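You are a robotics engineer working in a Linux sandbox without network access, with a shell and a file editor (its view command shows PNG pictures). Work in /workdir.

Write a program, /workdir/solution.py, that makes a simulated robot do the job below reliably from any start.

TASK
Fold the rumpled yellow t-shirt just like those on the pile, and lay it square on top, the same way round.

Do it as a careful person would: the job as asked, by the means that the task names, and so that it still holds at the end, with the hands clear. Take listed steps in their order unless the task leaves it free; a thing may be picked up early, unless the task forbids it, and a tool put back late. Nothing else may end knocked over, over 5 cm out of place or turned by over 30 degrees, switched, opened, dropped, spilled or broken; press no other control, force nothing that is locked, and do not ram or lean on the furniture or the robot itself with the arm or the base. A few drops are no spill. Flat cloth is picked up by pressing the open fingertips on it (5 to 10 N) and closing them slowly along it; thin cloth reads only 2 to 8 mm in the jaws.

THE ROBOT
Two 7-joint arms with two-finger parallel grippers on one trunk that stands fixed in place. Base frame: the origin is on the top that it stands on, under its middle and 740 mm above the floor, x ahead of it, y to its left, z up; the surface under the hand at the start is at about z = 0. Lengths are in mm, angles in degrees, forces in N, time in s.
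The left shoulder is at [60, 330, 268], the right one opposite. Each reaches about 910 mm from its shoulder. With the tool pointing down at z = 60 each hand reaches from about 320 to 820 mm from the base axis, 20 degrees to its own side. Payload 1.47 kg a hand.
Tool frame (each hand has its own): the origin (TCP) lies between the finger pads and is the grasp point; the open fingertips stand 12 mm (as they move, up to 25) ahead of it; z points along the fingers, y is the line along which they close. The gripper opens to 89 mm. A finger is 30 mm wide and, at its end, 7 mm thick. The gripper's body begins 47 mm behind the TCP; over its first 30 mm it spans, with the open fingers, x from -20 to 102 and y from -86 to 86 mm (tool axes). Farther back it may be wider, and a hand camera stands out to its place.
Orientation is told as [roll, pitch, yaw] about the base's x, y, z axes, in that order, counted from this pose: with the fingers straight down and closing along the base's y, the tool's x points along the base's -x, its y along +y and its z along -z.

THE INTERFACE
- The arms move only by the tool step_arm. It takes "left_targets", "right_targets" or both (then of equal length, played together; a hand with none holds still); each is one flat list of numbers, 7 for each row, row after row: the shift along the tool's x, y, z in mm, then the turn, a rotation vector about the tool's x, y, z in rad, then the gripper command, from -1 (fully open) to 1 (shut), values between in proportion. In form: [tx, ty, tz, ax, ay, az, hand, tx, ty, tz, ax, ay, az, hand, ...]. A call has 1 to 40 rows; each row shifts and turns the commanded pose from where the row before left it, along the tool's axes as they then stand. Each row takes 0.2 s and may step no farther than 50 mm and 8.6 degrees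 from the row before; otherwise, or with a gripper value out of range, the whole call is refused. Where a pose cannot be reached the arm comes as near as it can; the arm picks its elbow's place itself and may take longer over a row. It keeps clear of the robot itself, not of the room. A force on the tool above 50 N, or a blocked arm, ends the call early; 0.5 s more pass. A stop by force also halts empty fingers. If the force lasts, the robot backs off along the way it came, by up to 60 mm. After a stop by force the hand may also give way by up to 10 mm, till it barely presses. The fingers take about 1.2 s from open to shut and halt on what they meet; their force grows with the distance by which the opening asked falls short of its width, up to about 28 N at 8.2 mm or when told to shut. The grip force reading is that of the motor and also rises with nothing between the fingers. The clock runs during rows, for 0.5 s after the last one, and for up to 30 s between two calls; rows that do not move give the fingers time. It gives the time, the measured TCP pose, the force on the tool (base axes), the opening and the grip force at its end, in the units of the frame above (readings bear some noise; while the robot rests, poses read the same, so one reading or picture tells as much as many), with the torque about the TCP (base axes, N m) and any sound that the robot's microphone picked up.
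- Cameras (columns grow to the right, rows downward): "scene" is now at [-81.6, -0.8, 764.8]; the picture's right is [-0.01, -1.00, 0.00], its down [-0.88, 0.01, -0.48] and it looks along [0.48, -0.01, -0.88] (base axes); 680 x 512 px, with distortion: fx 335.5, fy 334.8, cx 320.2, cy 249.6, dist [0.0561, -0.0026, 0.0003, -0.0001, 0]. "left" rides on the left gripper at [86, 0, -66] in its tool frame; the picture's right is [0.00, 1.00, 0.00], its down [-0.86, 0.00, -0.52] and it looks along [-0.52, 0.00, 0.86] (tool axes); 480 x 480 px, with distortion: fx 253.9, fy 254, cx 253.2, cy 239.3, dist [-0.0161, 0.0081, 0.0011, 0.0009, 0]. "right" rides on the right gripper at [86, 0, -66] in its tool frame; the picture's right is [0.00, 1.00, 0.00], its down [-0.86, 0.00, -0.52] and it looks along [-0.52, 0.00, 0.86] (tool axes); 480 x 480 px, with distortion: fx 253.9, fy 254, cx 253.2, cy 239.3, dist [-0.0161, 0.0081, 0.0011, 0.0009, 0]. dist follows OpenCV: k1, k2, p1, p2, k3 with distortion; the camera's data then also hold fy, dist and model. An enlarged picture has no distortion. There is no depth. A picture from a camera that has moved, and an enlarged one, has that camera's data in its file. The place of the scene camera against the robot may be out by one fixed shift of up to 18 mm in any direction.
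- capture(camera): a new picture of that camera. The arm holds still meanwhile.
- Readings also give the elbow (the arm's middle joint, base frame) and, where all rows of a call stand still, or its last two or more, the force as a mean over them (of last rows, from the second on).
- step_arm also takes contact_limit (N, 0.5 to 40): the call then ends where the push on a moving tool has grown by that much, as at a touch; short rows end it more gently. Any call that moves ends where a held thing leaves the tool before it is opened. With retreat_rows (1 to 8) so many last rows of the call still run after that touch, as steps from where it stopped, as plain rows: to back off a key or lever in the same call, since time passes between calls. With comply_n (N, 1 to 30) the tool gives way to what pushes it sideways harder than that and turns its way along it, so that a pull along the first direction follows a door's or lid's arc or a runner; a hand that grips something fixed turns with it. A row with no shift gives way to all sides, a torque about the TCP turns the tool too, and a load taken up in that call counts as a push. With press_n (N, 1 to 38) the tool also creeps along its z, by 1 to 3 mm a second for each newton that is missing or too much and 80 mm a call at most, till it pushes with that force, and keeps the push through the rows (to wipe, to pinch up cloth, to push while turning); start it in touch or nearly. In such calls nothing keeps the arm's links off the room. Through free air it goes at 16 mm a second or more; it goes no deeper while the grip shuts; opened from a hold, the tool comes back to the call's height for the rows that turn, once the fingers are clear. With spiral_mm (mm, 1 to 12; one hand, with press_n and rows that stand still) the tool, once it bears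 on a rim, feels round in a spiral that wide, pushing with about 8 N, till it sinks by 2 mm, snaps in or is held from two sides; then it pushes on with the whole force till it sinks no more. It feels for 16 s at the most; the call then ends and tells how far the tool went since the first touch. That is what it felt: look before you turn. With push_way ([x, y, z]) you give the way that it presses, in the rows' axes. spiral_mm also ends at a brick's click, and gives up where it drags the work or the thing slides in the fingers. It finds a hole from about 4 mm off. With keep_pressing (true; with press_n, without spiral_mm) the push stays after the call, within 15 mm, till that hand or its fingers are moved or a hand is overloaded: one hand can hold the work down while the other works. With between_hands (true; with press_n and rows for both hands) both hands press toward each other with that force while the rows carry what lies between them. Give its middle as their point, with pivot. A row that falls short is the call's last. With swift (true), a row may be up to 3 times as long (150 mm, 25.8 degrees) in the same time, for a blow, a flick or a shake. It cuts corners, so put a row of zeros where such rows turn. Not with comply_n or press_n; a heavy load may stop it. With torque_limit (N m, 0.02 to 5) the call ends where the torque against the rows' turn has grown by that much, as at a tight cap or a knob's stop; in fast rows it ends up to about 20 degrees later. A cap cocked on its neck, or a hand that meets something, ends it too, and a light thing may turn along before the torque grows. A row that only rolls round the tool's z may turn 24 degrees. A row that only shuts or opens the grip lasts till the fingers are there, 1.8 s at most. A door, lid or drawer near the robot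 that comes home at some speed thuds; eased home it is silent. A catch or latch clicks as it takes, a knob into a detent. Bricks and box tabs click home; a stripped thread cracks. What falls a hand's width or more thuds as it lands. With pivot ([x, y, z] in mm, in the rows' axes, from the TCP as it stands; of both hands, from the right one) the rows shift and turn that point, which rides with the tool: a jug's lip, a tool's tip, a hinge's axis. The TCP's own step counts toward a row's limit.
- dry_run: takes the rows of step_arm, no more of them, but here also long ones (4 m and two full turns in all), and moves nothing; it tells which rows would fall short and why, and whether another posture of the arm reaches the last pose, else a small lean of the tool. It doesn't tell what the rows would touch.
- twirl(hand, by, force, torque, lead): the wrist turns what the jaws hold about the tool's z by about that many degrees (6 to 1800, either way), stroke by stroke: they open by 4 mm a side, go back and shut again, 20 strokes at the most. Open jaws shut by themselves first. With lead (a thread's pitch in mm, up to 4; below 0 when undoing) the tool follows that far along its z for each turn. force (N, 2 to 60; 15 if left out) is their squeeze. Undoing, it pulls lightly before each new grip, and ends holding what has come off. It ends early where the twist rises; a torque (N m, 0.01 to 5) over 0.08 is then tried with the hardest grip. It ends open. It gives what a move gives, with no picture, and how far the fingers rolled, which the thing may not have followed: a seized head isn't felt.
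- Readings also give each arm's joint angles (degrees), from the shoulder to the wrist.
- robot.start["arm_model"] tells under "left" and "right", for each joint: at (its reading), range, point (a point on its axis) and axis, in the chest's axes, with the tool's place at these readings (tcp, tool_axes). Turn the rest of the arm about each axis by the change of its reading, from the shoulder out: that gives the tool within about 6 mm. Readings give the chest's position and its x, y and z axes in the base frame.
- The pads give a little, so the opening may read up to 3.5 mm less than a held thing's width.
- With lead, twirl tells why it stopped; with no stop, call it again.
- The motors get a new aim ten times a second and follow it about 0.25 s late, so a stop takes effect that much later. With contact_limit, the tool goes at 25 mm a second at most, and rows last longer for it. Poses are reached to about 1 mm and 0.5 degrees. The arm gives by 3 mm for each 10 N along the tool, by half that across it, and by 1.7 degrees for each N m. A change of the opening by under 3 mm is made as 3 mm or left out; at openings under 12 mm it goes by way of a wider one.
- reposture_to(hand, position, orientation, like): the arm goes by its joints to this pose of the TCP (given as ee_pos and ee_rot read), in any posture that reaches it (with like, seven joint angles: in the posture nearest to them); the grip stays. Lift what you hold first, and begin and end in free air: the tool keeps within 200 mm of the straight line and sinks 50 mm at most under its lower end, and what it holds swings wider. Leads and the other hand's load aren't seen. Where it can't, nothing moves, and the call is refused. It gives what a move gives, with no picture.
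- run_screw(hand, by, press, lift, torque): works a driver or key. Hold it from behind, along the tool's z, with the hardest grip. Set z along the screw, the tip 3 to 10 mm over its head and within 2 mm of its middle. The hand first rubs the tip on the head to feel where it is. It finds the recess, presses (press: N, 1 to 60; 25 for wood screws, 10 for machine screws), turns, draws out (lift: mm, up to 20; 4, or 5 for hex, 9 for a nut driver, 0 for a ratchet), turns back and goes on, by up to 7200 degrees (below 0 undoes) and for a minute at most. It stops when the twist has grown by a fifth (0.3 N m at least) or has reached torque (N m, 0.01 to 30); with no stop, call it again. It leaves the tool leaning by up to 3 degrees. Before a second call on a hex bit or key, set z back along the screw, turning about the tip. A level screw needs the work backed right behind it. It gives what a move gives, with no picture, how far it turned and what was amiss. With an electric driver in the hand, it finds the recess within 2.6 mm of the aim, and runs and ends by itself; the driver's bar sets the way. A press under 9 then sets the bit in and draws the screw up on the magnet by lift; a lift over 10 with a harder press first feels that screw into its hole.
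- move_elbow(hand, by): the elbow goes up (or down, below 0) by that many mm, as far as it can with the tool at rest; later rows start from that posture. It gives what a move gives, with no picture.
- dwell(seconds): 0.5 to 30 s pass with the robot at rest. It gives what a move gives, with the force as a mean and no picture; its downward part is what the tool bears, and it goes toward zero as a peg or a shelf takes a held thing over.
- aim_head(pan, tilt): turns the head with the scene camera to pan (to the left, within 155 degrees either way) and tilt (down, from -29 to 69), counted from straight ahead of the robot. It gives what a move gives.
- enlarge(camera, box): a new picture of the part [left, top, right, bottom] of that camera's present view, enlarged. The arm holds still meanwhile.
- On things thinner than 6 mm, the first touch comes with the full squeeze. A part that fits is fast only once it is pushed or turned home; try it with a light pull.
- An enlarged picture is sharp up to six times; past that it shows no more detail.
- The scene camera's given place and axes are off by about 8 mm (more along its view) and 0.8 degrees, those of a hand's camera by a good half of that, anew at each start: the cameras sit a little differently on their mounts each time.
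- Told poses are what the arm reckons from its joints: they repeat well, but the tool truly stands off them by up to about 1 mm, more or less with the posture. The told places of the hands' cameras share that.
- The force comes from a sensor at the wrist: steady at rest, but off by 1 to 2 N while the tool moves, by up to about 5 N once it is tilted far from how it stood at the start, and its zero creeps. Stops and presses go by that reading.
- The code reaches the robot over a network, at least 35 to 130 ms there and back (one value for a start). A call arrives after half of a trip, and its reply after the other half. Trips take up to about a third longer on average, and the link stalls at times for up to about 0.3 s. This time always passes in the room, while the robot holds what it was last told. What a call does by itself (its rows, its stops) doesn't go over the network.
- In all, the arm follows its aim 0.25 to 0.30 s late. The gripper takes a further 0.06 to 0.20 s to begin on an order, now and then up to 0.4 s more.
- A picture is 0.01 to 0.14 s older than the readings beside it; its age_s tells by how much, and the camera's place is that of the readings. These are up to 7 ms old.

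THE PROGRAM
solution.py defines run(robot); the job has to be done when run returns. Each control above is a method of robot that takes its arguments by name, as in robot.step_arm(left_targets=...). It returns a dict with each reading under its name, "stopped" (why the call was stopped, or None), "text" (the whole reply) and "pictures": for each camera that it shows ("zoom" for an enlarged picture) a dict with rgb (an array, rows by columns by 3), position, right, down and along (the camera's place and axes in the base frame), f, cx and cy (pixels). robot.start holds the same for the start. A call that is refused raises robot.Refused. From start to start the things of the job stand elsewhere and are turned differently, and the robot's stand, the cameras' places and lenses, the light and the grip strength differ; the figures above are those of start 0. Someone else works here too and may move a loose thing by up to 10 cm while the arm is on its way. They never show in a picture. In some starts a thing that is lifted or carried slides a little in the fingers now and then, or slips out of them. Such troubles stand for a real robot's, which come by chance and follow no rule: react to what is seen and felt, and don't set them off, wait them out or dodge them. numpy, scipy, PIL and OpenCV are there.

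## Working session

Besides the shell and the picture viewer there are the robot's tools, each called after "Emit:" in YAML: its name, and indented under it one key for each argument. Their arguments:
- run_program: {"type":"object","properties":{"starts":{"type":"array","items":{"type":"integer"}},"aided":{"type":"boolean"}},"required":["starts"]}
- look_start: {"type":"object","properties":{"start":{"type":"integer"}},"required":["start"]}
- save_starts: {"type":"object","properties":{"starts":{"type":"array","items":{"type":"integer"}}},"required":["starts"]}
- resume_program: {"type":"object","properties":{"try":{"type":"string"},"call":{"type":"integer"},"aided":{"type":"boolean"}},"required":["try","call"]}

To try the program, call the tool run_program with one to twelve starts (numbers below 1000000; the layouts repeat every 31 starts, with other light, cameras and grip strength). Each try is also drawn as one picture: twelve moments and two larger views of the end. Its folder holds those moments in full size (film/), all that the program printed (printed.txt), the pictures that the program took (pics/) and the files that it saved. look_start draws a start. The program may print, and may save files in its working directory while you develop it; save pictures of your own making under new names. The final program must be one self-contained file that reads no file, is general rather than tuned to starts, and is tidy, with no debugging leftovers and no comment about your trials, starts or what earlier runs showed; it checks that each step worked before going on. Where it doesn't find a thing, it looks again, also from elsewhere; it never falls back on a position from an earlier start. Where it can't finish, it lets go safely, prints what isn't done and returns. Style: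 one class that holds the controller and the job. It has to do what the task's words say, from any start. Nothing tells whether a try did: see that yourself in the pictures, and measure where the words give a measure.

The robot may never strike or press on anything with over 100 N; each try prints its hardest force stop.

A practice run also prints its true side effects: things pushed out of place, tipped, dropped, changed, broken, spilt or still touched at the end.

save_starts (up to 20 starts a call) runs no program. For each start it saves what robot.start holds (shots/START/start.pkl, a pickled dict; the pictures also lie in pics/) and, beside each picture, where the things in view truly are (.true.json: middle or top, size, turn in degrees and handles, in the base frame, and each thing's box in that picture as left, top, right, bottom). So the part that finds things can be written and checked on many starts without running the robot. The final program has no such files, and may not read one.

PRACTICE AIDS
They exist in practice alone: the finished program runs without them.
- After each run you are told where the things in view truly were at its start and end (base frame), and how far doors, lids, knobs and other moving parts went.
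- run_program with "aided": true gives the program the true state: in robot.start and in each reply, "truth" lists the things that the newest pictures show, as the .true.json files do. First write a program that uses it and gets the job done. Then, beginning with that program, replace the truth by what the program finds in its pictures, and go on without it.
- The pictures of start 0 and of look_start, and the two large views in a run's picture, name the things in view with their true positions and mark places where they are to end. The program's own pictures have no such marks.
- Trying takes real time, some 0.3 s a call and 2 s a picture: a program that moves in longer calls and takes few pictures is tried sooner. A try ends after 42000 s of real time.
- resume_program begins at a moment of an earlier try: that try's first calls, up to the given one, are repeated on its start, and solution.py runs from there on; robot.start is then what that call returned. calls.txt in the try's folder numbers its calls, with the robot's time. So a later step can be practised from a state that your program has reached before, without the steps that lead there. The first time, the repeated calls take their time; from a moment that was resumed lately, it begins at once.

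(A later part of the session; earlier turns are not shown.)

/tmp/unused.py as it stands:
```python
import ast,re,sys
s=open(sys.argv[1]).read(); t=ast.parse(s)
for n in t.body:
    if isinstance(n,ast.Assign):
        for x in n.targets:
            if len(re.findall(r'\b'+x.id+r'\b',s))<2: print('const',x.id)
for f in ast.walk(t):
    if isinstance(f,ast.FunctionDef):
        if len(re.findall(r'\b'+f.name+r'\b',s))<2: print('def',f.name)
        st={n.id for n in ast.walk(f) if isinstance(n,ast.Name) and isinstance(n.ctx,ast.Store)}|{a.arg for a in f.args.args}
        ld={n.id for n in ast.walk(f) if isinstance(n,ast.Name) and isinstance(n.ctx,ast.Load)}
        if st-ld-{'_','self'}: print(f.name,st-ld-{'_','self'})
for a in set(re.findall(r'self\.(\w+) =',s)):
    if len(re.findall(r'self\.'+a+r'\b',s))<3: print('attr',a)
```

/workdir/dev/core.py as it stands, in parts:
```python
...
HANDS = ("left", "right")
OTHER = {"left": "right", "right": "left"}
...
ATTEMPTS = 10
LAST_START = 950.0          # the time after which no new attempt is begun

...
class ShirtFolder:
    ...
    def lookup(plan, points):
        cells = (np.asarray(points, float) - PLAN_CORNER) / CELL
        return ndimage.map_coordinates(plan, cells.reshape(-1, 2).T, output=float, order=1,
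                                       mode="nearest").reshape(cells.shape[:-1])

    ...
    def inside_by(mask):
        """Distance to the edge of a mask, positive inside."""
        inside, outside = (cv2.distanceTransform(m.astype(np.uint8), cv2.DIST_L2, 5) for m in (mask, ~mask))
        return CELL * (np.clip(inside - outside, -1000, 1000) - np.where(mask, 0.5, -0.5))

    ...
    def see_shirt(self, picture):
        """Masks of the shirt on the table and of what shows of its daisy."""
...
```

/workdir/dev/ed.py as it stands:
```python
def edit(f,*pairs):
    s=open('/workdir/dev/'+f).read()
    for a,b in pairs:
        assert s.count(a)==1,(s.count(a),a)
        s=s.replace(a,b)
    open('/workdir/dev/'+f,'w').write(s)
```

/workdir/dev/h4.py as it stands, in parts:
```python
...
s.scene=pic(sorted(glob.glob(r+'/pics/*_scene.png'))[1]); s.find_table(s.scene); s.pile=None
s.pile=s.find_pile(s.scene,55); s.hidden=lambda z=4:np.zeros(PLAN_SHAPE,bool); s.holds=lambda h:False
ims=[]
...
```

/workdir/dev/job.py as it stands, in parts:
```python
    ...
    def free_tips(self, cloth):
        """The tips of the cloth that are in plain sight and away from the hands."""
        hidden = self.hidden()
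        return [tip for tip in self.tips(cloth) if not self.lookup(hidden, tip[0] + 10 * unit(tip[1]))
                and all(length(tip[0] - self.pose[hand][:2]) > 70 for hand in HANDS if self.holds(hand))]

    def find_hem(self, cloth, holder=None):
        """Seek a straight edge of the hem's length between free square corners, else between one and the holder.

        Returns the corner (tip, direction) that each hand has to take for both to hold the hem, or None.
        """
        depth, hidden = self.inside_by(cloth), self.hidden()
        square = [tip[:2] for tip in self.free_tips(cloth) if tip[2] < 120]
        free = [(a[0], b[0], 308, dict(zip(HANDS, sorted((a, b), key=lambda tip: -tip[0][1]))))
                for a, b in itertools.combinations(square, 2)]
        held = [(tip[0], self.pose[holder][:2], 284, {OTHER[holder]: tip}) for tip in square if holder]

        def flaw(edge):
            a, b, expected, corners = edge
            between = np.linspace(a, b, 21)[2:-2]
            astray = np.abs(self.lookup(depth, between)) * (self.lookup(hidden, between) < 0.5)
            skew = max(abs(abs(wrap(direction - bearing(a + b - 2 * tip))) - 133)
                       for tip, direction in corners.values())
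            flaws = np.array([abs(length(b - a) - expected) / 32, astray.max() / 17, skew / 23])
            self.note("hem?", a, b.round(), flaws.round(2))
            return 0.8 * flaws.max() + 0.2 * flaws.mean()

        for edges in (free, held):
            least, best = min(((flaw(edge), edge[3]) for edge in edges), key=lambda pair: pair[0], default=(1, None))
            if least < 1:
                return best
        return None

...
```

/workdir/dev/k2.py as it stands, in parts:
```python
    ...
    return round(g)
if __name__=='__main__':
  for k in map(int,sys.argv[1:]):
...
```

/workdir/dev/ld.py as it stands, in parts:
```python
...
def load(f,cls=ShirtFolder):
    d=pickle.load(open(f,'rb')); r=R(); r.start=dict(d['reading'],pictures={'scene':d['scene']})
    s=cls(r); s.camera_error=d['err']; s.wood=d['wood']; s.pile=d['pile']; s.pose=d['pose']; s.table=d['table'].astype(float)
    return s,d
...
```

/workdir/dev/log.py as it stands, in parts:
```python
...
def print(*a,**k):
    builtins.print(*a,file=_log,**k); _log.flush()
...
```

View /tmp/b.png

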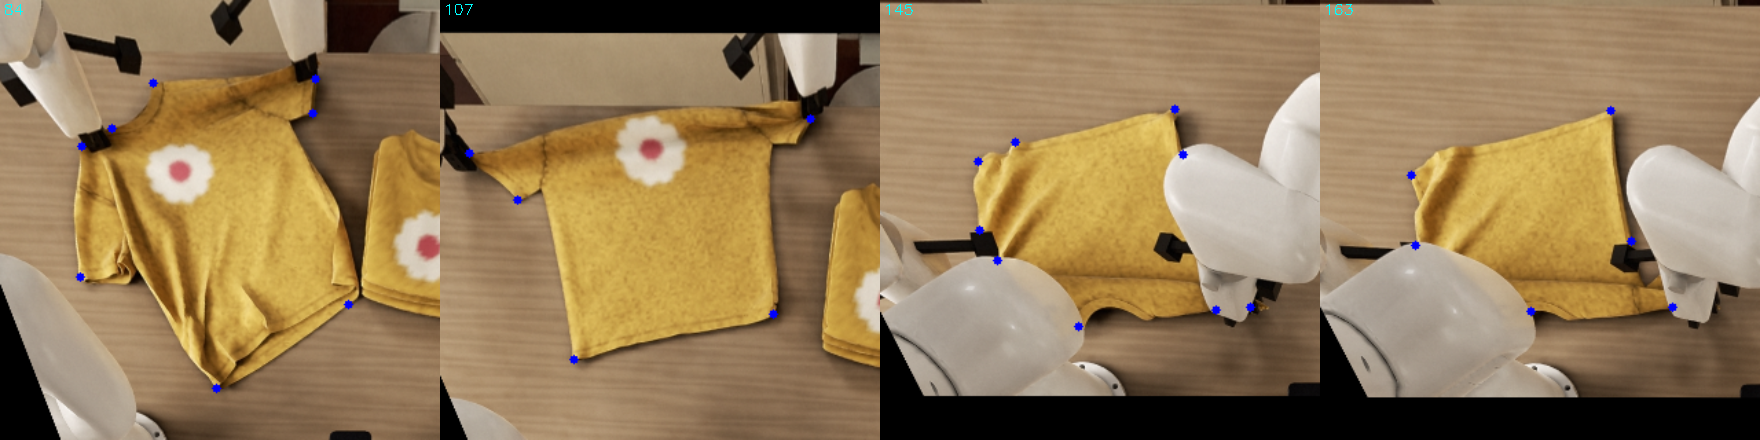

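View /tmp/c.png

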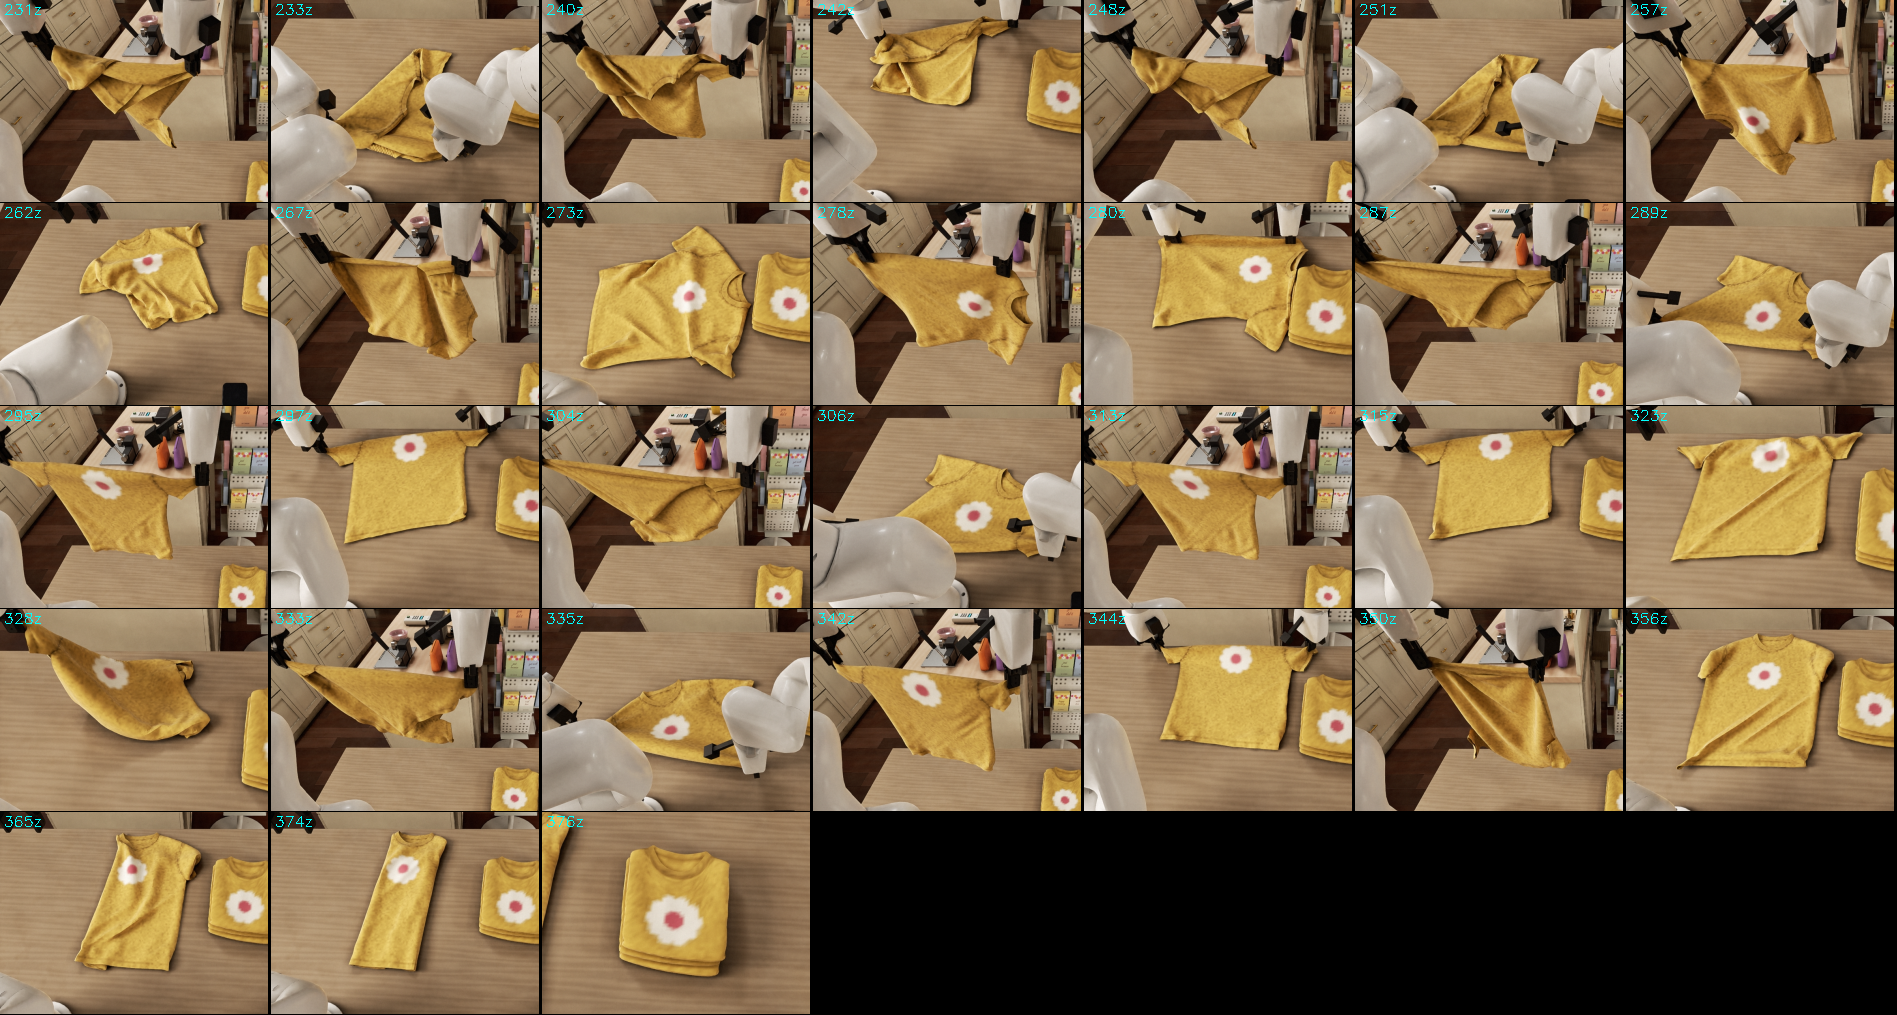

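View /tmp/a.png

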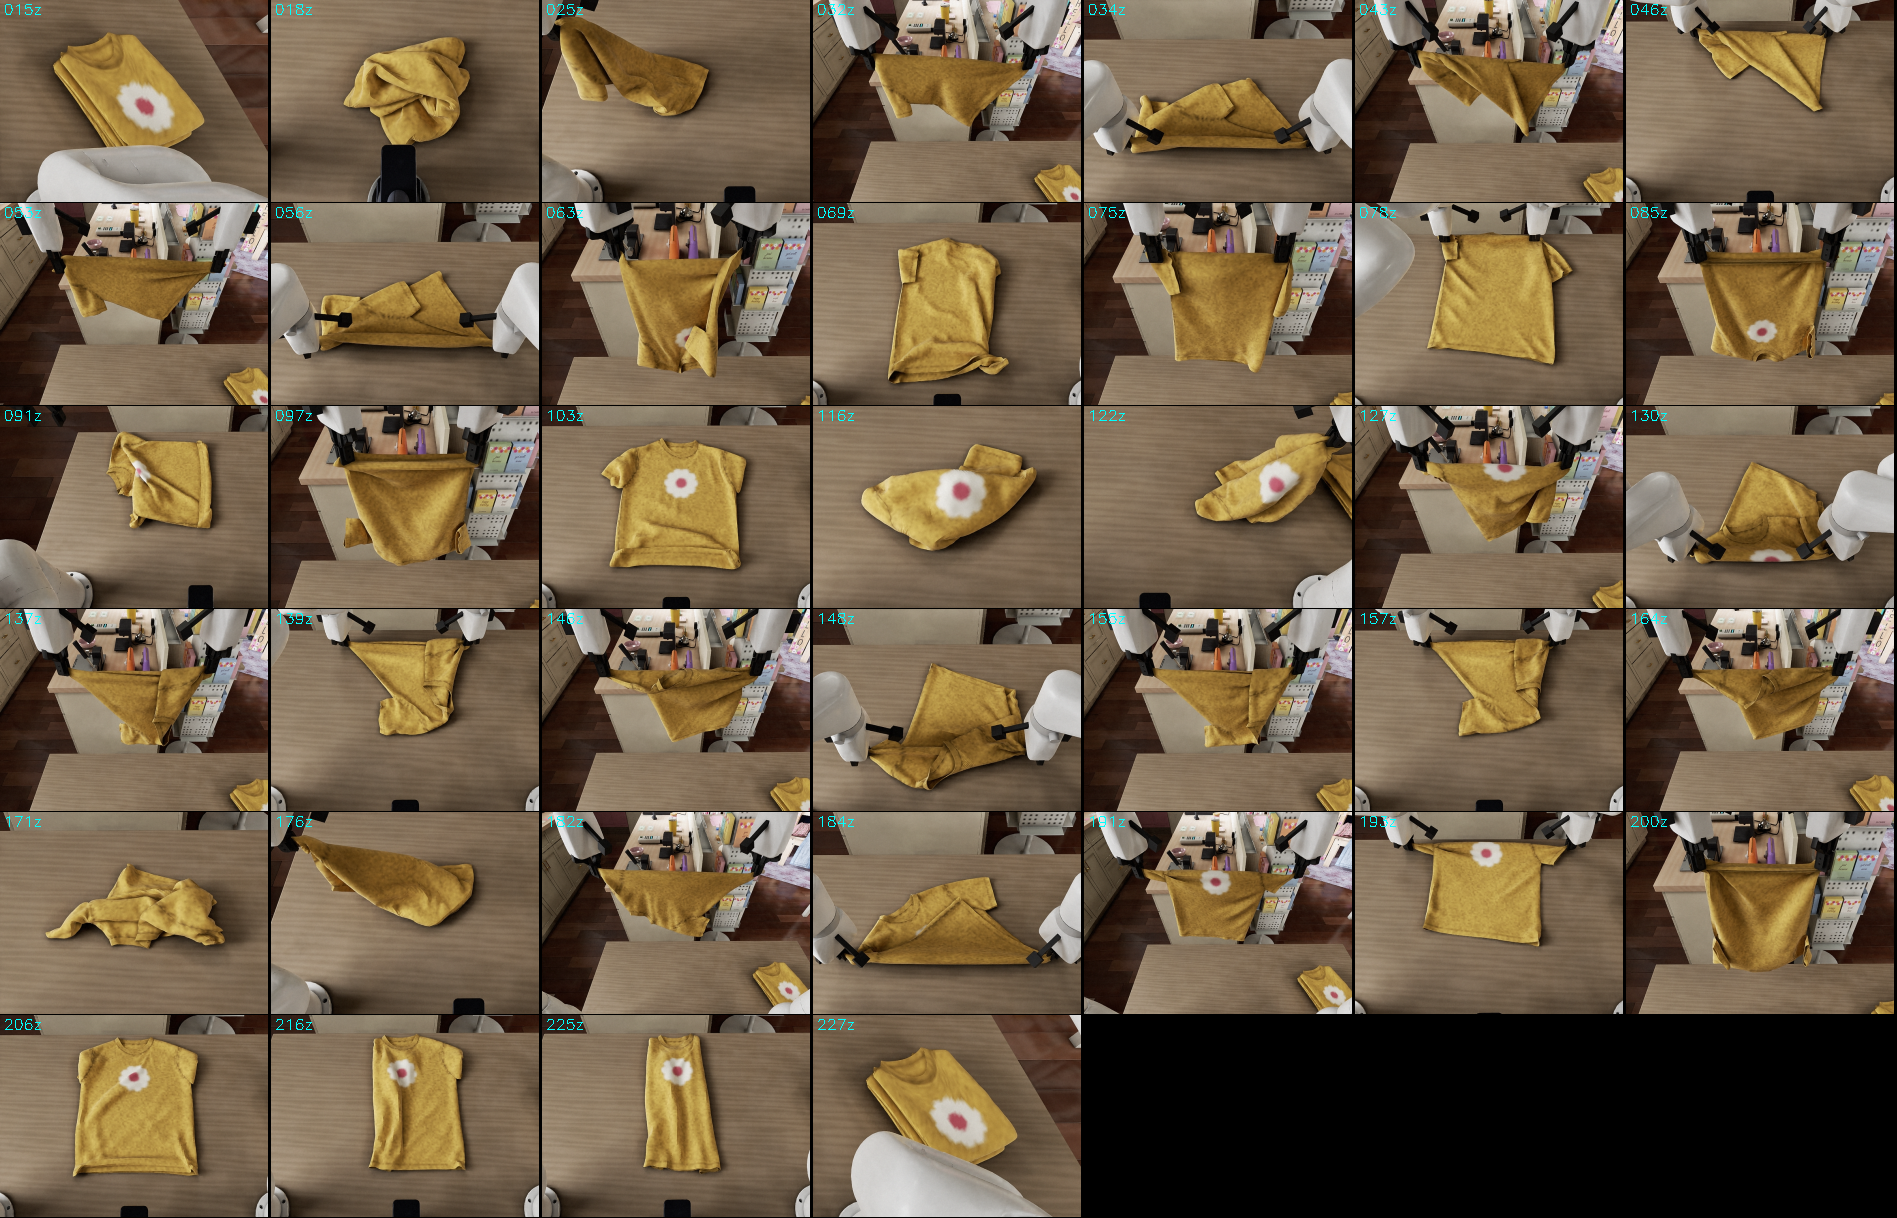

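```bash
cd /workdir/dev; python3 h4.py 029_start399 297 315 344; python3 h4.py 029_start398 148 130; cat ld.py | head -30; ls ../runs/*/L*.pkl | wc -l; nproc
```

```text
297 [([566.0, 524.0], 65, 74), ([644.0, 30.0], -45, 86), ([260.0, 382.0], 144, 94), ([328.0, 84.0], -126, 128), ([498.0, 464.0], 161, 129), ([574.0, 58.0], -144, 138)]
  -> False
315 [([570.0, 532.0], 73, 58), ([644.0, 24.0], -44, 88), ([270.0, 382.0], 136, 90), ([330.0, 84.0], -129, 128), ([504.0, 458.0], 159, 134), ([574.0, 52.0], -146, 138)]
  -> False
344 [([644.0, 434.0], 53, 57), ([626.0, -52.0], -70, 83), ([328.0, 356.0], 131, 97), ([298.0, 56.0], -144, 110), ([546.0, -10.0], -143, 132), ([578.0, 396.0], 147, 137)]
    [626. -52.] [298.  56.] [1.17 2.33 0.3 ]
    [328. 356.] [298.  56.] [0.2  0.24 0.08]
  -> True
148 [([520.0, 52.0], 25, 87), ([248.0, 200.0], 75, 109), ([424.0, -188.0], -55, 116), ([244.0, -198.0], -128, 117), ([300.0, -202.0], -74, 119), ([152.0, 46.0], -162, 134), ([274.0, 156.0], 8, 149)]
    [520.  52.] [ 424. -188.] [1.55 0.13 0.43]
  -> False
130 [([242.0, 142.0], 101, 70), ([190.0, -94.0], -136, 80), ([190.0, 102.0], 131, 87), ([486.0, 32.0], 21, 100), ([322.0, -172.0], -92, 135), ([382.0, -152.0], -54, 138), ([256.0, -150.0], -124, 140)]
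    [242. 142.] [190. -94.] [2.07 2.02 1.04]
    [242. 142.] [486.  32.] [1.26 0.87 0.35]
    [190. 102.] [486.  32.] [0.12 1.63 0.56]
  -> False
import pickle,numpy as np,cv2,sys
sys.path.insert(0,'/workdir/dev')
from core import *
class R: pass
def load(f,cls=ShirtFolder):
    d=pickle.load(open(f,'rb')); r=R(); r.start=dict(d['reading'],pictures={'scene':d['scene']})
    s=cls(r); s.camera_error=d['err']; s.wood=d['wood']; s.pile=d['pile']; s.pose=d['pose']; s.table=d['table'].astype(float)
    return s,d
def top(s,pic,c,half=300,z=4,k=1.5,ang=0):
    u,v=np.meshgrid(np.arange(half,-half,-1/k),np.arange(half,-half,-1/k),indexing='ij')
    P=placed(np.stack([u,v],-1),np.array(c,float),ang); im=np.ascontiguousarray(s.resample(pic,at_height(P,z))[...,::-1])
    def px(p):
        q=np.asarray(p,float)[...,:2]-c; return np.round(np.stack([half-q@unit(ang+90),half-q@unit(ang)],-1)*k).astype(int)
    return im,px
971
2
```

```bash
cd /workdir/dev; cp job.py job_v12.py; cp core.py core_v12.py; cat > h5.py <<'EOF'
"""old against softer hem test on the recorded drapes"""
import sys,glob,pickle,numpy as np,cv2,ld
from multiprocessing import Pool
src=open('core.py').read()+open('job_v12.py').read()
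A={}; exec(src,A)
B={}; s2=src.replace('square = [tip[:2] for tip in self.free_tips(cloth) if tip[2] < 120]','tips = [t for t in self.free_tips(cloth) if t[2] < 138]; square = [t[:2] for t in tips if t[2] < 120]').replace('sorted((a, b), key=lambda tip: -tip[0][1])','sorted((a[:2], b[:2]), key=lambda tip: -tip[0][1])').replace('for a, b in itertools.combinations(square, 2)]','for a, b in itertools.combinations(tips, 2) if a[2] + b[2] < 240]'); assert s2!=src; exec(s2,B)
def one(f):
    try: s,d=ld.load(f,A['ShirtFolder'])
    except Exception as e: return None
    if not all(s.pose[h][6]<1 and s.pose[h][2]<120 for h in s.pose) or len(s.pose['left'])!=7: return None
    t,_=ld.load(f,B['ShirtFolder']); cloth,_=s.see_shirt(d['pic'])
    if cloth.sum()<3000: return None
    a,b=s.find_hem(cloth),t.find_hem(cloth); im=None
    if (a is None)!=(b is None) or (a is not None and max(np.linalg.norm(a[h][0]-b[h][0]) for h in a)>1):
        im,px=ld.top(s,d['pic'],s.grid[cloth].mean(0),330,k=0.6)
        for c,col in((a,(0,0,255)),(b,(255,0,0))):
            for h in c or []: cv2.circle(im,tuple(px(c[h][0])),4,col,-1)
        cv2.putText(im,f[8:],(3,14),0,.45,(255,255,0),1); im=cv2.resize(im,(380,380))
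    return a is not None,b is not None,im
if __name__=='__main__':
    R=[r for r in Pool(2).map(one,sorted(glob.glob('../runs/*/L*.pkl')),8) if r]
    print(len(R),sum(r[0] for r in R),sum(r[1] for r in R)); ims=[r[2] for r in R if r[2] is not None]; print(len(ims))
    while len(ims)%5: ims.append(ims[0]*0)
    if ims: cv2.imwrite('/tmp/a.png',np.vstack([np.hstack(ims[i:i+5]) for i in range(0,len(ims),5)]))
EOF
time python3 h5.py
```

```text
301 53 57
4
real	0m34.920s
user	0m53.831s
sys	0m5.723s
```

View /tmp/a.png

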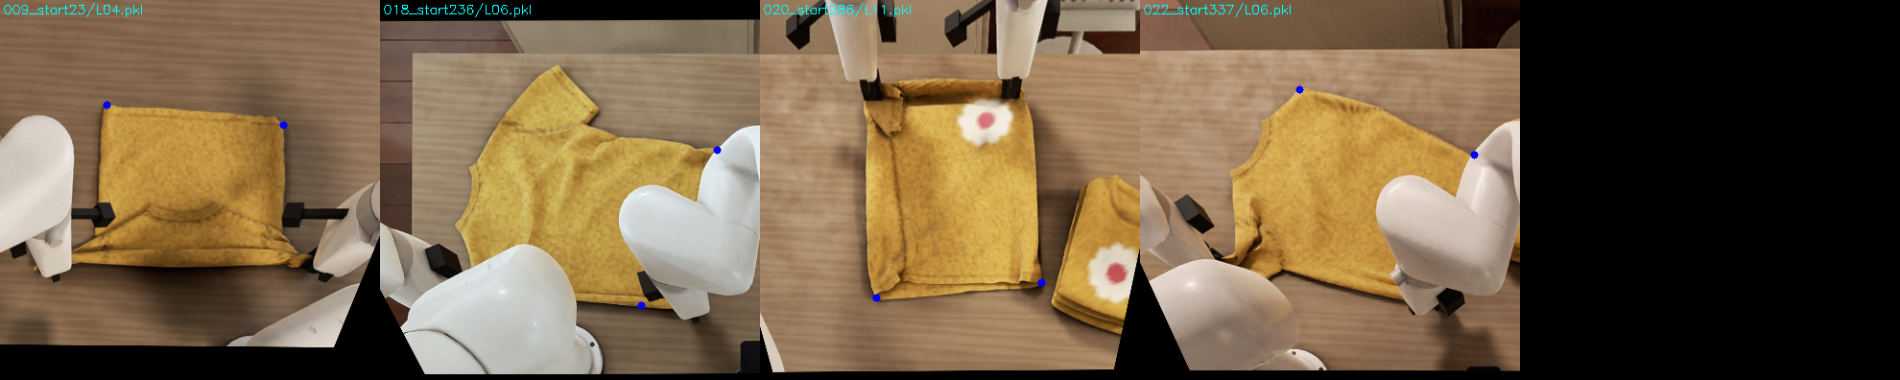

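```bash
cd /workdir/dev; cat > e13.py <<'EOF'
from ed import edit
edit('job.py',
('''        square = [tip[:2] for tip in self.free_tips(cloth) if tip[2] < 120]
        free = [(a[0], b[0], 308, dict(zip(HANDS, sorted((a, b), key=lambda tip: -tip[0][1]))))
                for a, b in itertools.combinations(square, 2)]
        held = [(tip[0], self.pose[holder][:2], 284, {OTHER[holder]: tip}) for tip in square if holder]
''','''        tips, from_arms = self.free_tips(cloth), -self.inside_by(hidden)

        def square(a, b):
            bluntest = 138 if self.lookup(from_arms, [a[0], b[0]]).min() > 40 else 120
            return max(a[2], b[2]) < bluntest and a[2] + b[2] < 240

        free = [(a[0], b[0], 308, dict(zip(HANDS, sorted((a[:2], b[:2]), key=lambda tip: -tip[0][1]))))
                for a, b in itertools.combinations(tips, 2) if square(a, b)]
        held = [(tip[0], self.pose[holder][:2], 284, {OTHER[holder]: tip[:2]})
                for tip in tips if holder and tip[2] < 120]
'''))
edit('core.py',('LAST_START = 950.0          #','LAST_START = 1200.0         #'))
EOF
python3 e13.py; python3 - <<'EOF'
s=open('h5.py').read().split('\n')
s=[("B={}; exec(open('core.py').read()+open('job.py').read(),B)" if l.startswith('B={}') else l) for l in s]
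open('h5.py','w').write('\n'.join(s))
EOF
python3 h5.py; cp /tmp/a.png /tmp/b.png; sed -i 's/s.hidden=lambda z=4:np.zeros(PLAN_SHAPE,bool)/s.hidden=lambda z=4:length(s.grid-[-90,-790])<5/' h4.py; python3 h4.py 029_start399 107 297 315 344 84| grep -v '^[0-9]'
```

```text
301 53 56
3
    [278. 368.] [344.  78.] [0.33 0.42 0.27]
  -> True
    [260. 382.] [328.  84.] [0.07 0.47 0.27]
  -> True
    [270. 382.] [330.  84.] [0.13 0.55 0.55]
  -> True
    [626. -52.] [298.  56.] [1.17 2.33 0.3 ]
    [328. 356.] [298.  56.] [0.2  0.24 0.08]
  -> True
    [608.  74.] [602. 310.] [2.25 0.86 0.56]
    [608.  74.] [280.  26.] [0.73 1.96 0.68]
  -> False
```

View /tmp/b.png

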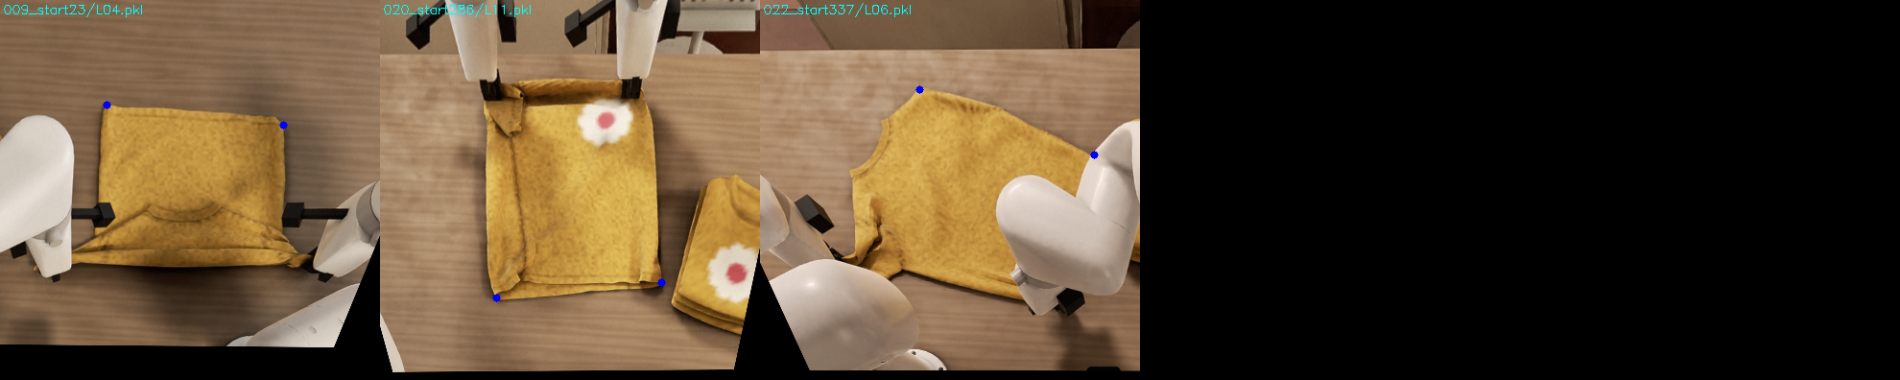

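```bash
cd /workdir/dev; python3 final.py; cp ../solution.py final_v13.py; python3 /tmp/unused.py ../solution.py; awk 'length>120' ../solution.py; diff final_v12.py final_v13.py | wc -l; timeout 500 python3 m2.py 5 2>&1 | tail -3
```

```text
def __init__
attr pile_grips
20
Starting over: the shirt's front does not lie smooth on top.
The shirt is not folded on the pile: the shirt is not in sight.
665.800000000014 0
```

Emit:
run_program:
  starts: [409,411,413,414,417,418,420,422,424,426,430,432]

```text
start 409: the program ran to its end; ended at 194 s after 91 calls; force stops 0; side effects: none; picture: runs/030_start409/film.png
truly, at the start (base frame, mm): daisy t-shirt middle [173.0, 52.0, 26.0], its own corners (two of the hem, then the upper outer ends) [[192.0, 56.0, 1.0], [131.0, 85.0, 1.0], [93.0, 102.0, 5.0], [269.0, 28.0, 1.0]], the middle of its top edge [109.0, 147.0, 1.0], 24% lying open; folded daisy t-shirt middle [515.0, -295.0, 52.0], turned -69.0 degrees; folded daisy t-shirt middle [515.0, -288.0, 31.0], turned -68.0 degrees; folded daisy t-shirt middle [511.0, -294.0, 10.0], turned -71.0 degrees
truly, at the end (base frame, mm): daisy t-shirt middle [503.0, -296.0, 76.0], its own corners (two of the hem, then the upper outer ends) [[578.0, -196.0, 74.0], [595.0, -331.0, 76.0], [524.0, -237.0, 76.0], [542.0, -301.0, 76.0]], the middle of its top edge [611.0, -261.0, 64.0], 27% lying open; folded daisy t-shirt middle [515.0, -295.0, 52.0], turned -69.0 degrees; folded daisy t-shirt middle [515.0, -288.0, 31.0], turned -68.0 degrees; folded daisy t-shirt middle [511.0, -294.0, 10.0], turned -71.0 degrees

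start 411: the program ran to its end; ended at 317 s after 142 calls; force stops 0; side effects: none; picture: runs/030_start411/film.png
truly, at the start (base frame, mm): daisy t-shirt middle [329.0, 126.0, 26.0], its own corners (two of the hem, then the upper outer ends) [[310.0, 127.0, 1.0], [361.0, 83.0, 1.0], [393.0, 56.0, 5.0], [243.0, 174.0, 1.0]], the middle of its top edge [367.0, 17.0, 1.0], 24% lying open; folded daisy t-shirt middle [305.0, 484.0, 52.0], turned 111.0 degrees; folded daisy t-shirt middle [302.0, 481.0, 31.0], turned 112.0 degrees
truly, at the end (base frame, mm): daisy t-shirt middle [316.0, 479.0, 75.0], its own corners (two of the hem, then the upper outer ends) [[263.0, 352.0, 70.0], [238.0, 473.0, 67.0], [303.0, 416.0, 77.0], [257.0, 461.0, 73.0]], the middle of its top edge [212.0, 443.0, 65.0], 28% lying open; folded daisy t-shirt middle [305.0, 484.0, 52.0], turned 111.0 degrees; folded daisy t-shirt middle [302.0, 481.0, 31.0], turned 112.0 degrees; folded daisy t-shirt middle [304.0, 486.0, 10.0], turned 110.0 degrees

start 413: the program ran to its end; ended at 222 s after 101 calls; force stops 0; side effects: none; picture: runs/030_start413/film.png
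truly, at the start (base frame, mm): daisy t-shirt middle [311.0, 39.0, 26.0], its own corners (two of the hem, then the upper outer ends) [[323.0, 53.0, 1.0], [257.0, 42.0, 1.0], [216.0, 35.0, 5.0], [403.0, 73.0, 1.0]], the middle of its top edge [203.0, 80.0, 1.0], 24% lying open; folded daisy t-shirt middle [687.0, 127.0, 52.0], turned 5.0 degrees; folded daisy t-shirt middle [677.0, 134.0, 31.0], turned 6.0 degrees; folded daisy t-shirt middle [685.0, 129.0, 10.0], turned 4.0 degrees
truly, at the end (base frame, mm): daisy t-shirt middle [688.0, 114.0, 75.0], its own corners (two of the hem, then the upper outer ends) [[646.0, 191.0, 82.0], [727.0, 193.0, 69.0], [650.0, 168.0, 86.0], [688.0, 179.0, 71.0]], the middle of its top edge [683.0, 224.0, 64.0], 28% lying open

start 414: the program ran to its end; ended at 263 s after 111 calls; force stops 0; side effects: none; picture: runs/030_start414/film.png
truly, at the start (base frame, mm): daisy t-shirt middle [328.0, -6.0, 26.0], its own corners (two of the hem, then the upper outer ends) [[314.0, 7.0, 1.0], [323.0, -60.0, 1.0], [329.0, -101.0, 5.0], [296.0, 87.0, 1.0]], the middle of its top edge [283.0, -112.0, 1.0], 24% lying open; folded daisy t-shirt middle [331.0, 433.0, 52.0], turned 117.0 degrees; folded daisy t-shirt middle [329.0, 430.0, 31.0], turned 118.0 degrees; folded daisy t-shirt middle [331.0, 439.0, 10.0], turned 115.0 degrees
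truly, at the end (base frame, mm): daisy t-shirt middle [340.0, 426.0, 76.0], its own corners (two of the hem, then the upper outer ends) [[306.0, 301.0, 69.0], [280.0, 393.0, 76.0], [322.0, 353.0, 89.0], [292.0, 387.0, 72.0]], the middle of its top edge [239.0, 387.0, 64.0], 27% lying open; folded daisy t-shirt middle [331.0, 433.0, 52.0], turned 117.0 degrees; folded daisy t-shirt middle [329.0, 430.0, 31.0], turned 118.0 degrees; folded daisy t-shirt middle [331.0, 439.0, 10.0], turned 115.0 degrees

start 417: the program ran to its end; ended at 260 s after 112 calls; force stops 0; side effects: none; picture: runs/030_start417/film.png
truly, at the start (base frame, mm): daisy t-shirt middle [239.0, 87.0, 26.0], its own corners (two of the hem, then the upper outer ends) [[257.0, 83.0, 1.0], [215.0, 135.0, 1.0], [188.0, 167.0, 5.0], [315.0, 24.0, 1.0]], the middle of its top edge [221.0, 201.0, 1.0], 24% lying open; folded daisy t-shirt middle [367.0, -277.0, 52.0], turned -96.0 degrees; folded daisy t-shirt middle [372.0, -276.0, 31.0], turned -95.0 degrees; folded daisy t-shirt middle [366.0, -284.0, 10.0], turned -97.0 degrees
truly, at the end (base frame, mm): daisy t-shirt middle [352.0, -279.0, 76.0], its own corners (two of the hem, then the upper outer ends) [[422.0, -229.0, 78.0], [422.0, -345.0, 71.0], [420.0, -260.0, 81.0], [404.0, -259.0, 71.0]], the middle of its top edge [455.0, -284.0, 64.0], 26% lying open; folded daisy t-shirt middle [367.0, -277.0, 52.0], turned -96.0 degrees; folded daisy t-shirt middle [372.0, -276.0, 31.0], turned -95.0 degrees; folded daisy t-shirt middle [366.0, -284.0, 10.0], turned -97.0 degrees

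start 418: the program ran to its end; ended at 464 s after 210 calls; force stops 0; side effects: none; picture: runs/030_start418/film.png
truly, at the start (base frame, mm): daisy t-shirt middle [237.0, 88.0, 26.0], its own corners (two of the hem, then the upper outer ends) [[221.0, 98.0, 1.0], [244.0, 35.0, 1.0], [259.0, -4.0, 5.0], [185.0, 172.0, 1.0]], the middle of its top edge [217.0, -25.0, 1.0], 24% lying open; folded daisy t-shirt middle [303.0, 436.0, 52.0], turned 107.0 degrees; folded daisy t-shirt middle [299.0, 430.0, 31.0], turned 109.0 degrees; folded daisy t-shirt middle [302.0, 435.0, 10.0], turned 106.0 degrees
truly, at the end (base frame, mm): daisy t-shirt middle [308.0, 429.0, 74.0], its own corners (two of the hem, then the upper outer ends) [[238.0, 325.0, 62.0], [202.0, 458.0, 67.0], [267.0, 369.0, 76.0], [263.0, 402.0, 81.0]], the middle of its top edge [199.0, 399.0, 64.0], 28% lying open; folded daisy t-shirt middle [303.0, 436.0, 52.0], turned 107.0 degrees; folded daisy t-shirt middle [299.0, 430.0, 31.0], turned 109.0 degrees; folded daisy t-shirt middle [302.0, 435.0, 10.0], turned 106.0 degrees
Starting over: the shirt does not lie square on the pile.

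start 420: the program ran to its end; ended at 549 s after 244 calls; force stops 0; side effects: none; picture: runs/030_start420/film.png
truly, at the start (base frame, mm): daisy t-shirt middle [315.0, -62.0, 26.0], its own corners (two of the hem, then the upper outer ends) [[299.0, -51.0, 1.0], [318.0, -115.0, 1.0], [331.0, -155.0, 5.0], [269.0, 26.0, 1.0]], the middle of its top edge [287.0, -173.0, 1.0], 24% lying open; folded daisy t-shirt middle [391.0, 372.0, 52.0], turned 61.0 degrees; folded daisy t-shirt middle [386.0, 366.0, 31.0], turned 62.0 degrees; folded daisy t-shirt middle [394.0, 369.0, 10.0], turned 60.0 degrees
truly, at the end (base frame, mm): daisy t-shirt middle [398.0, 372.0, 76.0], its own corners (two of the hem, then the upper outer ends) [[310.0, 380.0, 76.0], [349.0, 434.0, 72.0], [319.0, 367.0, 87.0], [368.0, 428.0, 79.0]], the middle of its top edge [304.0, 430.0, 64.0], 27% lying open; folded daisy t-shirt middle [391.0, 372.0, 52.0], turned 61.0 degrees; folded daisy t-shirt middle [386.0, 366.0, 31.0], turned 62.0 degrees; folded daisy t-shirt middle [394.0, 369.0, 10.0], turned 60.0 degrees
Starting over: cloth sticks out of the pile.

start 422: the program ran to its end; ended at 358 s after 151 calls; force stops 0; side effects: none; picture: runs/030_start422/film.png
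truly, at the start (base frame, mm): daisy t-shirt middle [174.0, 19.0, 26.0], its own corners (two of the hem, then the upper outer ends) [[193.0, 15.0, 1.0], [151.0, 67.0, 1.0], [125.0, 100.0, 5.0], [250.0, -45.0, 1.0]], the middle of its top edge [158.0, 133.0, 1.0], 24% lying open; folded daisy t-shirt middle [280.0, -205.0, 52.0], turned -108.0 degrees; folded daisy t-shirt middle [285.0, -204.0, 31.0], turned -107.0 degrees; folded daisy t-shirt middle [277.0, -206.0, 10.0], turned -110.0 degrees
truly, at the end (base frame, mm): daisy t-shirt middle [270.0, -193.0, 76.0], its own corners (two of the hem, then the upper outer ends) [[398.0, -173.0, 72.0], [320.0, -263.0, 65.0], [343.0, -165.0, 82.0], [310.0, -208.0, 78.0]], the middle of its top edge [372.0, -224.0, 64.0], 26% lying open; folded daisy t-shirt middle [279.0, -205.0, 52.0], turned -108.0 degrees; folded daisy t-shirt middle [285.0, -204.0, 31.0], turned -107.0 degrees; folded daisy t-shirt middle [277.0, -206.0, 10.0], turned -110.0 degrees
Starting over: the same grips keep coming back.

start 424: the program ran to its end; ended at 262 s after 117 calls; force stops 0; side effects: none; picture: runs/030_start424/film.png
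truly, at the start (base frame, mm): daisy t-shirt middle [333.0, 43.0, 26.0], its own corners (two of the hem, then the upper outer ends) [[350.0, 34.0, 1.0], [323.0, 96.0, 1.0], [305.0, 134.0, 5.0], [391.0, -37.0, 1.0]], the middle of its top edge [346.0, 157.0, 1.0], 24% lying open; folded daisy t-shirt middle [396.0, -252.0, 52.0], turned -97.0 degrees; folded daisy t-shirt middle [402.0, -252.0, 31.0], turned -96.0 degrees; folded daisy t-shirt middle [395.0, -260.0, 10.0], turned -98.0 degrees
truly, at the end (base frame, mm): daisy t-shirt middle [386.0, -251.0, 76.0], its own corners (two of the hem, then the upper outer ends) [[506.0, -214.0, 67.0], [478.0, -326.0, 69.0], [422.0, -198.0, 76.0], [433.0, -285.0, 72.0]], the middle of its top edge [493.0, -275.0, 64.0], 25% lying open; folded daisy t-shirt middle [396.0, -252.0, 52.0], turned -97.0 degrees; folded daisy t-shirt middle [402.0, -252.0, 31.0], turned -96.0 degrees; folded daisy t-shirt middle [395.0, -260.0, 10.0], turned -98.0 degrees

start 426: the program ran to its end; ended at 482 s after 208 calls; force stops 0; side effects: none; picture: runs/030_start426/film.png
truly, at the start (base frame, mm): daisy t-shirt middle [347.0, -109.0, 26.0], its own corners (two of the hem, then the upper outer ends) [[330.0, -103.0, 1.0], [365.0, -159.0, 1.0], [387.0, -195.0, 5.0], [280.0, -37.0, 1.0]], the middle of its top edge [350.0, -224.0, 1.0], 24% lying open; folded daisy t-shirt middle [379.0, 208.0, 52.0], turned 73.0 degrees; folded daisy t-shirt middle [374.0, 208.0, 31.0], turned 74.0 degrees; folded daisy t-shirt middle [381.0, 210.0, 10.0], turned 71.0 degrees
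truly, at the end (base frame, mm): daisy t-shirt middle [382.0, 214.0, 75.0], its own corners (two of the hem, then the upper outer ends) [[310.0, 218.0, 76.0], [303.0, 296.0, 69.0], [329.0, 202.0, 80.0], [341.0, 225.0, 81.0]], the middle of its top edge [287.0, 250.0, 64.0], 26% lying open; folded daisy t-shirt middle [380.0, 208.0, 52.0], turned 73.0 degrees; folded daisy t-shirt middle [374.0, 208.0, 31.0], turned 74.0 degrees; folded daisy t-shirt middle [381.0, 210.0, 10.0], turned 71.0 degrees
Starting over: cloth sticks out of the pile.

start 430: the program ran to its end; ended at 341 s after 136 calls; force stops 0; side effects: none; picture: runs/030_start430/film.png
truly, at the start (base frame, mm): daisy t-shirt middle [271.0, 116.0, 26.0], its own corners (two of the hem, then the upper outer ends) [[285.0, 104.0, 1.0], [275.0, 170.0, 1.0], [267.0, 211.0, 5.0], [305.0, 24.0, 1.0]], the middle of its top edge [313.0, 223.0, 1.0], 24% lying open; folded daisy t-shirt middle [380.0, -116.0, 52.0], turned -100.0 degrees; folded daisy t-shirt middle [386.0, -119.0, 31.0], turned -99.0 degrees; folded daisy t-shirt middle [379.0, -123.0, 10.0], turned -102.0 degrees
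truly, at the end (base frame, mm): daisy t-shirt middle [369.0, -117.0, 76.0], its own corners (two of the hem, then the upper outer ends) [[457.0, -78.0, 82.0], [442.0, -142.0, 78.0], [437.0, -106.0, 72.0], [394.0, -98.0, 88.0]], the middle of its top edge [469.0, -130.0, 65.0], 27% lying open; folded daisy t-shirt middle [380.0, -115.0, 52.0], turned -100.0 degrees; folded daisy t-shirt middle [386.0, -119.0, 31.0], turned -99.0 degrees; folded daisy t-shirt middle [379.0, -123.0, 10.0], turned -102.0 degrees

start 432: the program ran to its end; ended at 197 s after 89 calls; force stops 0; side effects: none; picture: runs/030_start432/film.png
truly, at the start (base frame, mm): daisy t-shirt middle [280.0, 131.0, 26.0], its own corners (two of the hem, then the upper outer ends) [[296.0, 122.0, 1.0], [271.0, 184.0, 1.0], [255.0, 223.0, 5.0], [334.0, 48.0, 1.0]], the middle of its top edge [297.0, 245.0, 1.0], 24% lying open; folded daisy t-shirt middle [399.0, -183.0, 52.0], turned -94.0 degrees; folded daisy t-shirt middle [405.0, -180.0, 31.0], turned -92.0 degrees; folded daisy t-shirt middle [398.0, -188.0, 10.0], turned -95.0 degrees
truly, at the end (base frame, mm): daisy t-shirt middle [385.0, -180.0, 76.0], its own corners (two of the hem, then the upper outer ends) [[458.0, -164.0, 79.0], [498.0, -252.0, 69.0], [422.0, -127.0, 84.0], [451.0, -207.0, 68.0]], the middle of its top edge [492.0, -189.0, 64.0], 26% lying open; folded daisy t-shirt middle [399.0, -183.0, 52.0], turned -94.0 degrees; folded daisy t-shirt middle [405.0, -180.0, 31.0], turned -92.0 degrees; folded daisy t-shirt middle [398.0, -188.0, 10.0], turned -95.0 degrees
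```

```bash
cd /workdir/dev; cmp final_v13.py ../solution.py && echo same; cat >> piles.txt <<'EOF'
409 515 -295 -69
411 305 484 111
413 687 127 5
414 331 433 117
417 367 -277 -96
418 303 436 107
420 391 372 61
422 279 -205 -108
424 396 -252 -97
426 380 208 73
430 380 -115 -100
432 399 -183 -94
EOF
python3 h2.py 5 1.2 030 all
```

```text
same
409 114_right.png ok [-1 6 5 5 ] [ 6 11 6 ] [-0 -7 ]
411 168_left.png BAD [ 3 -1 15 -6 ] [ 2 16 2 ] [10 -4 ]
413 124_left.png ok [-5 3 5 15 ] [ 2 8 14 ] [ 3 -2 ]
414 136_left.png ok [ 7 -4 10 -6 ] [2 9 2 ] [ 13 -10 ]
417 138_right.png ok [-8 7 -7 12 ] [ 3 4 12 ] [-3 -3 ]
418 135_left.png BAD [ 7 -2 23 -8 ] [ 4 19 2 ] [ 7 -2 ]
418 244_left.png ok [10 -4 14 -1 ] [ 4 14 8 ] [15 3 ]
420 120_left.png BAD [ 3 2 11 4 ] [ 4 19 5 ] [  8 -12 ]
420 278_left.png ok [ 2 -1 -8 9 ] [2 6 9 ] [11 -8 ]
422 183_left.png ok [-1 4 7 -5 ] [2 6 7 ] [3 8 ]
424 141_right.png ok [-0 1 -1 1 ] [3 5 8 ] [-3 -6 ]
426 119_left.png BAD [ 3 -3 -7 17 ] [ 6 6 17 ] [16 -4 ]
426 241_left.png ok [ 3 -3 -4 16 ] [ 5 8 10 ] [10 -8 ]
430 166_right.png ok [-6 7 -8 10 ] [7 2 8 ] [ 1 -5 ]
432 110_right.png ok [-6 5 7 2 ] [ 2 14 9 ] [-5 1 ]
```

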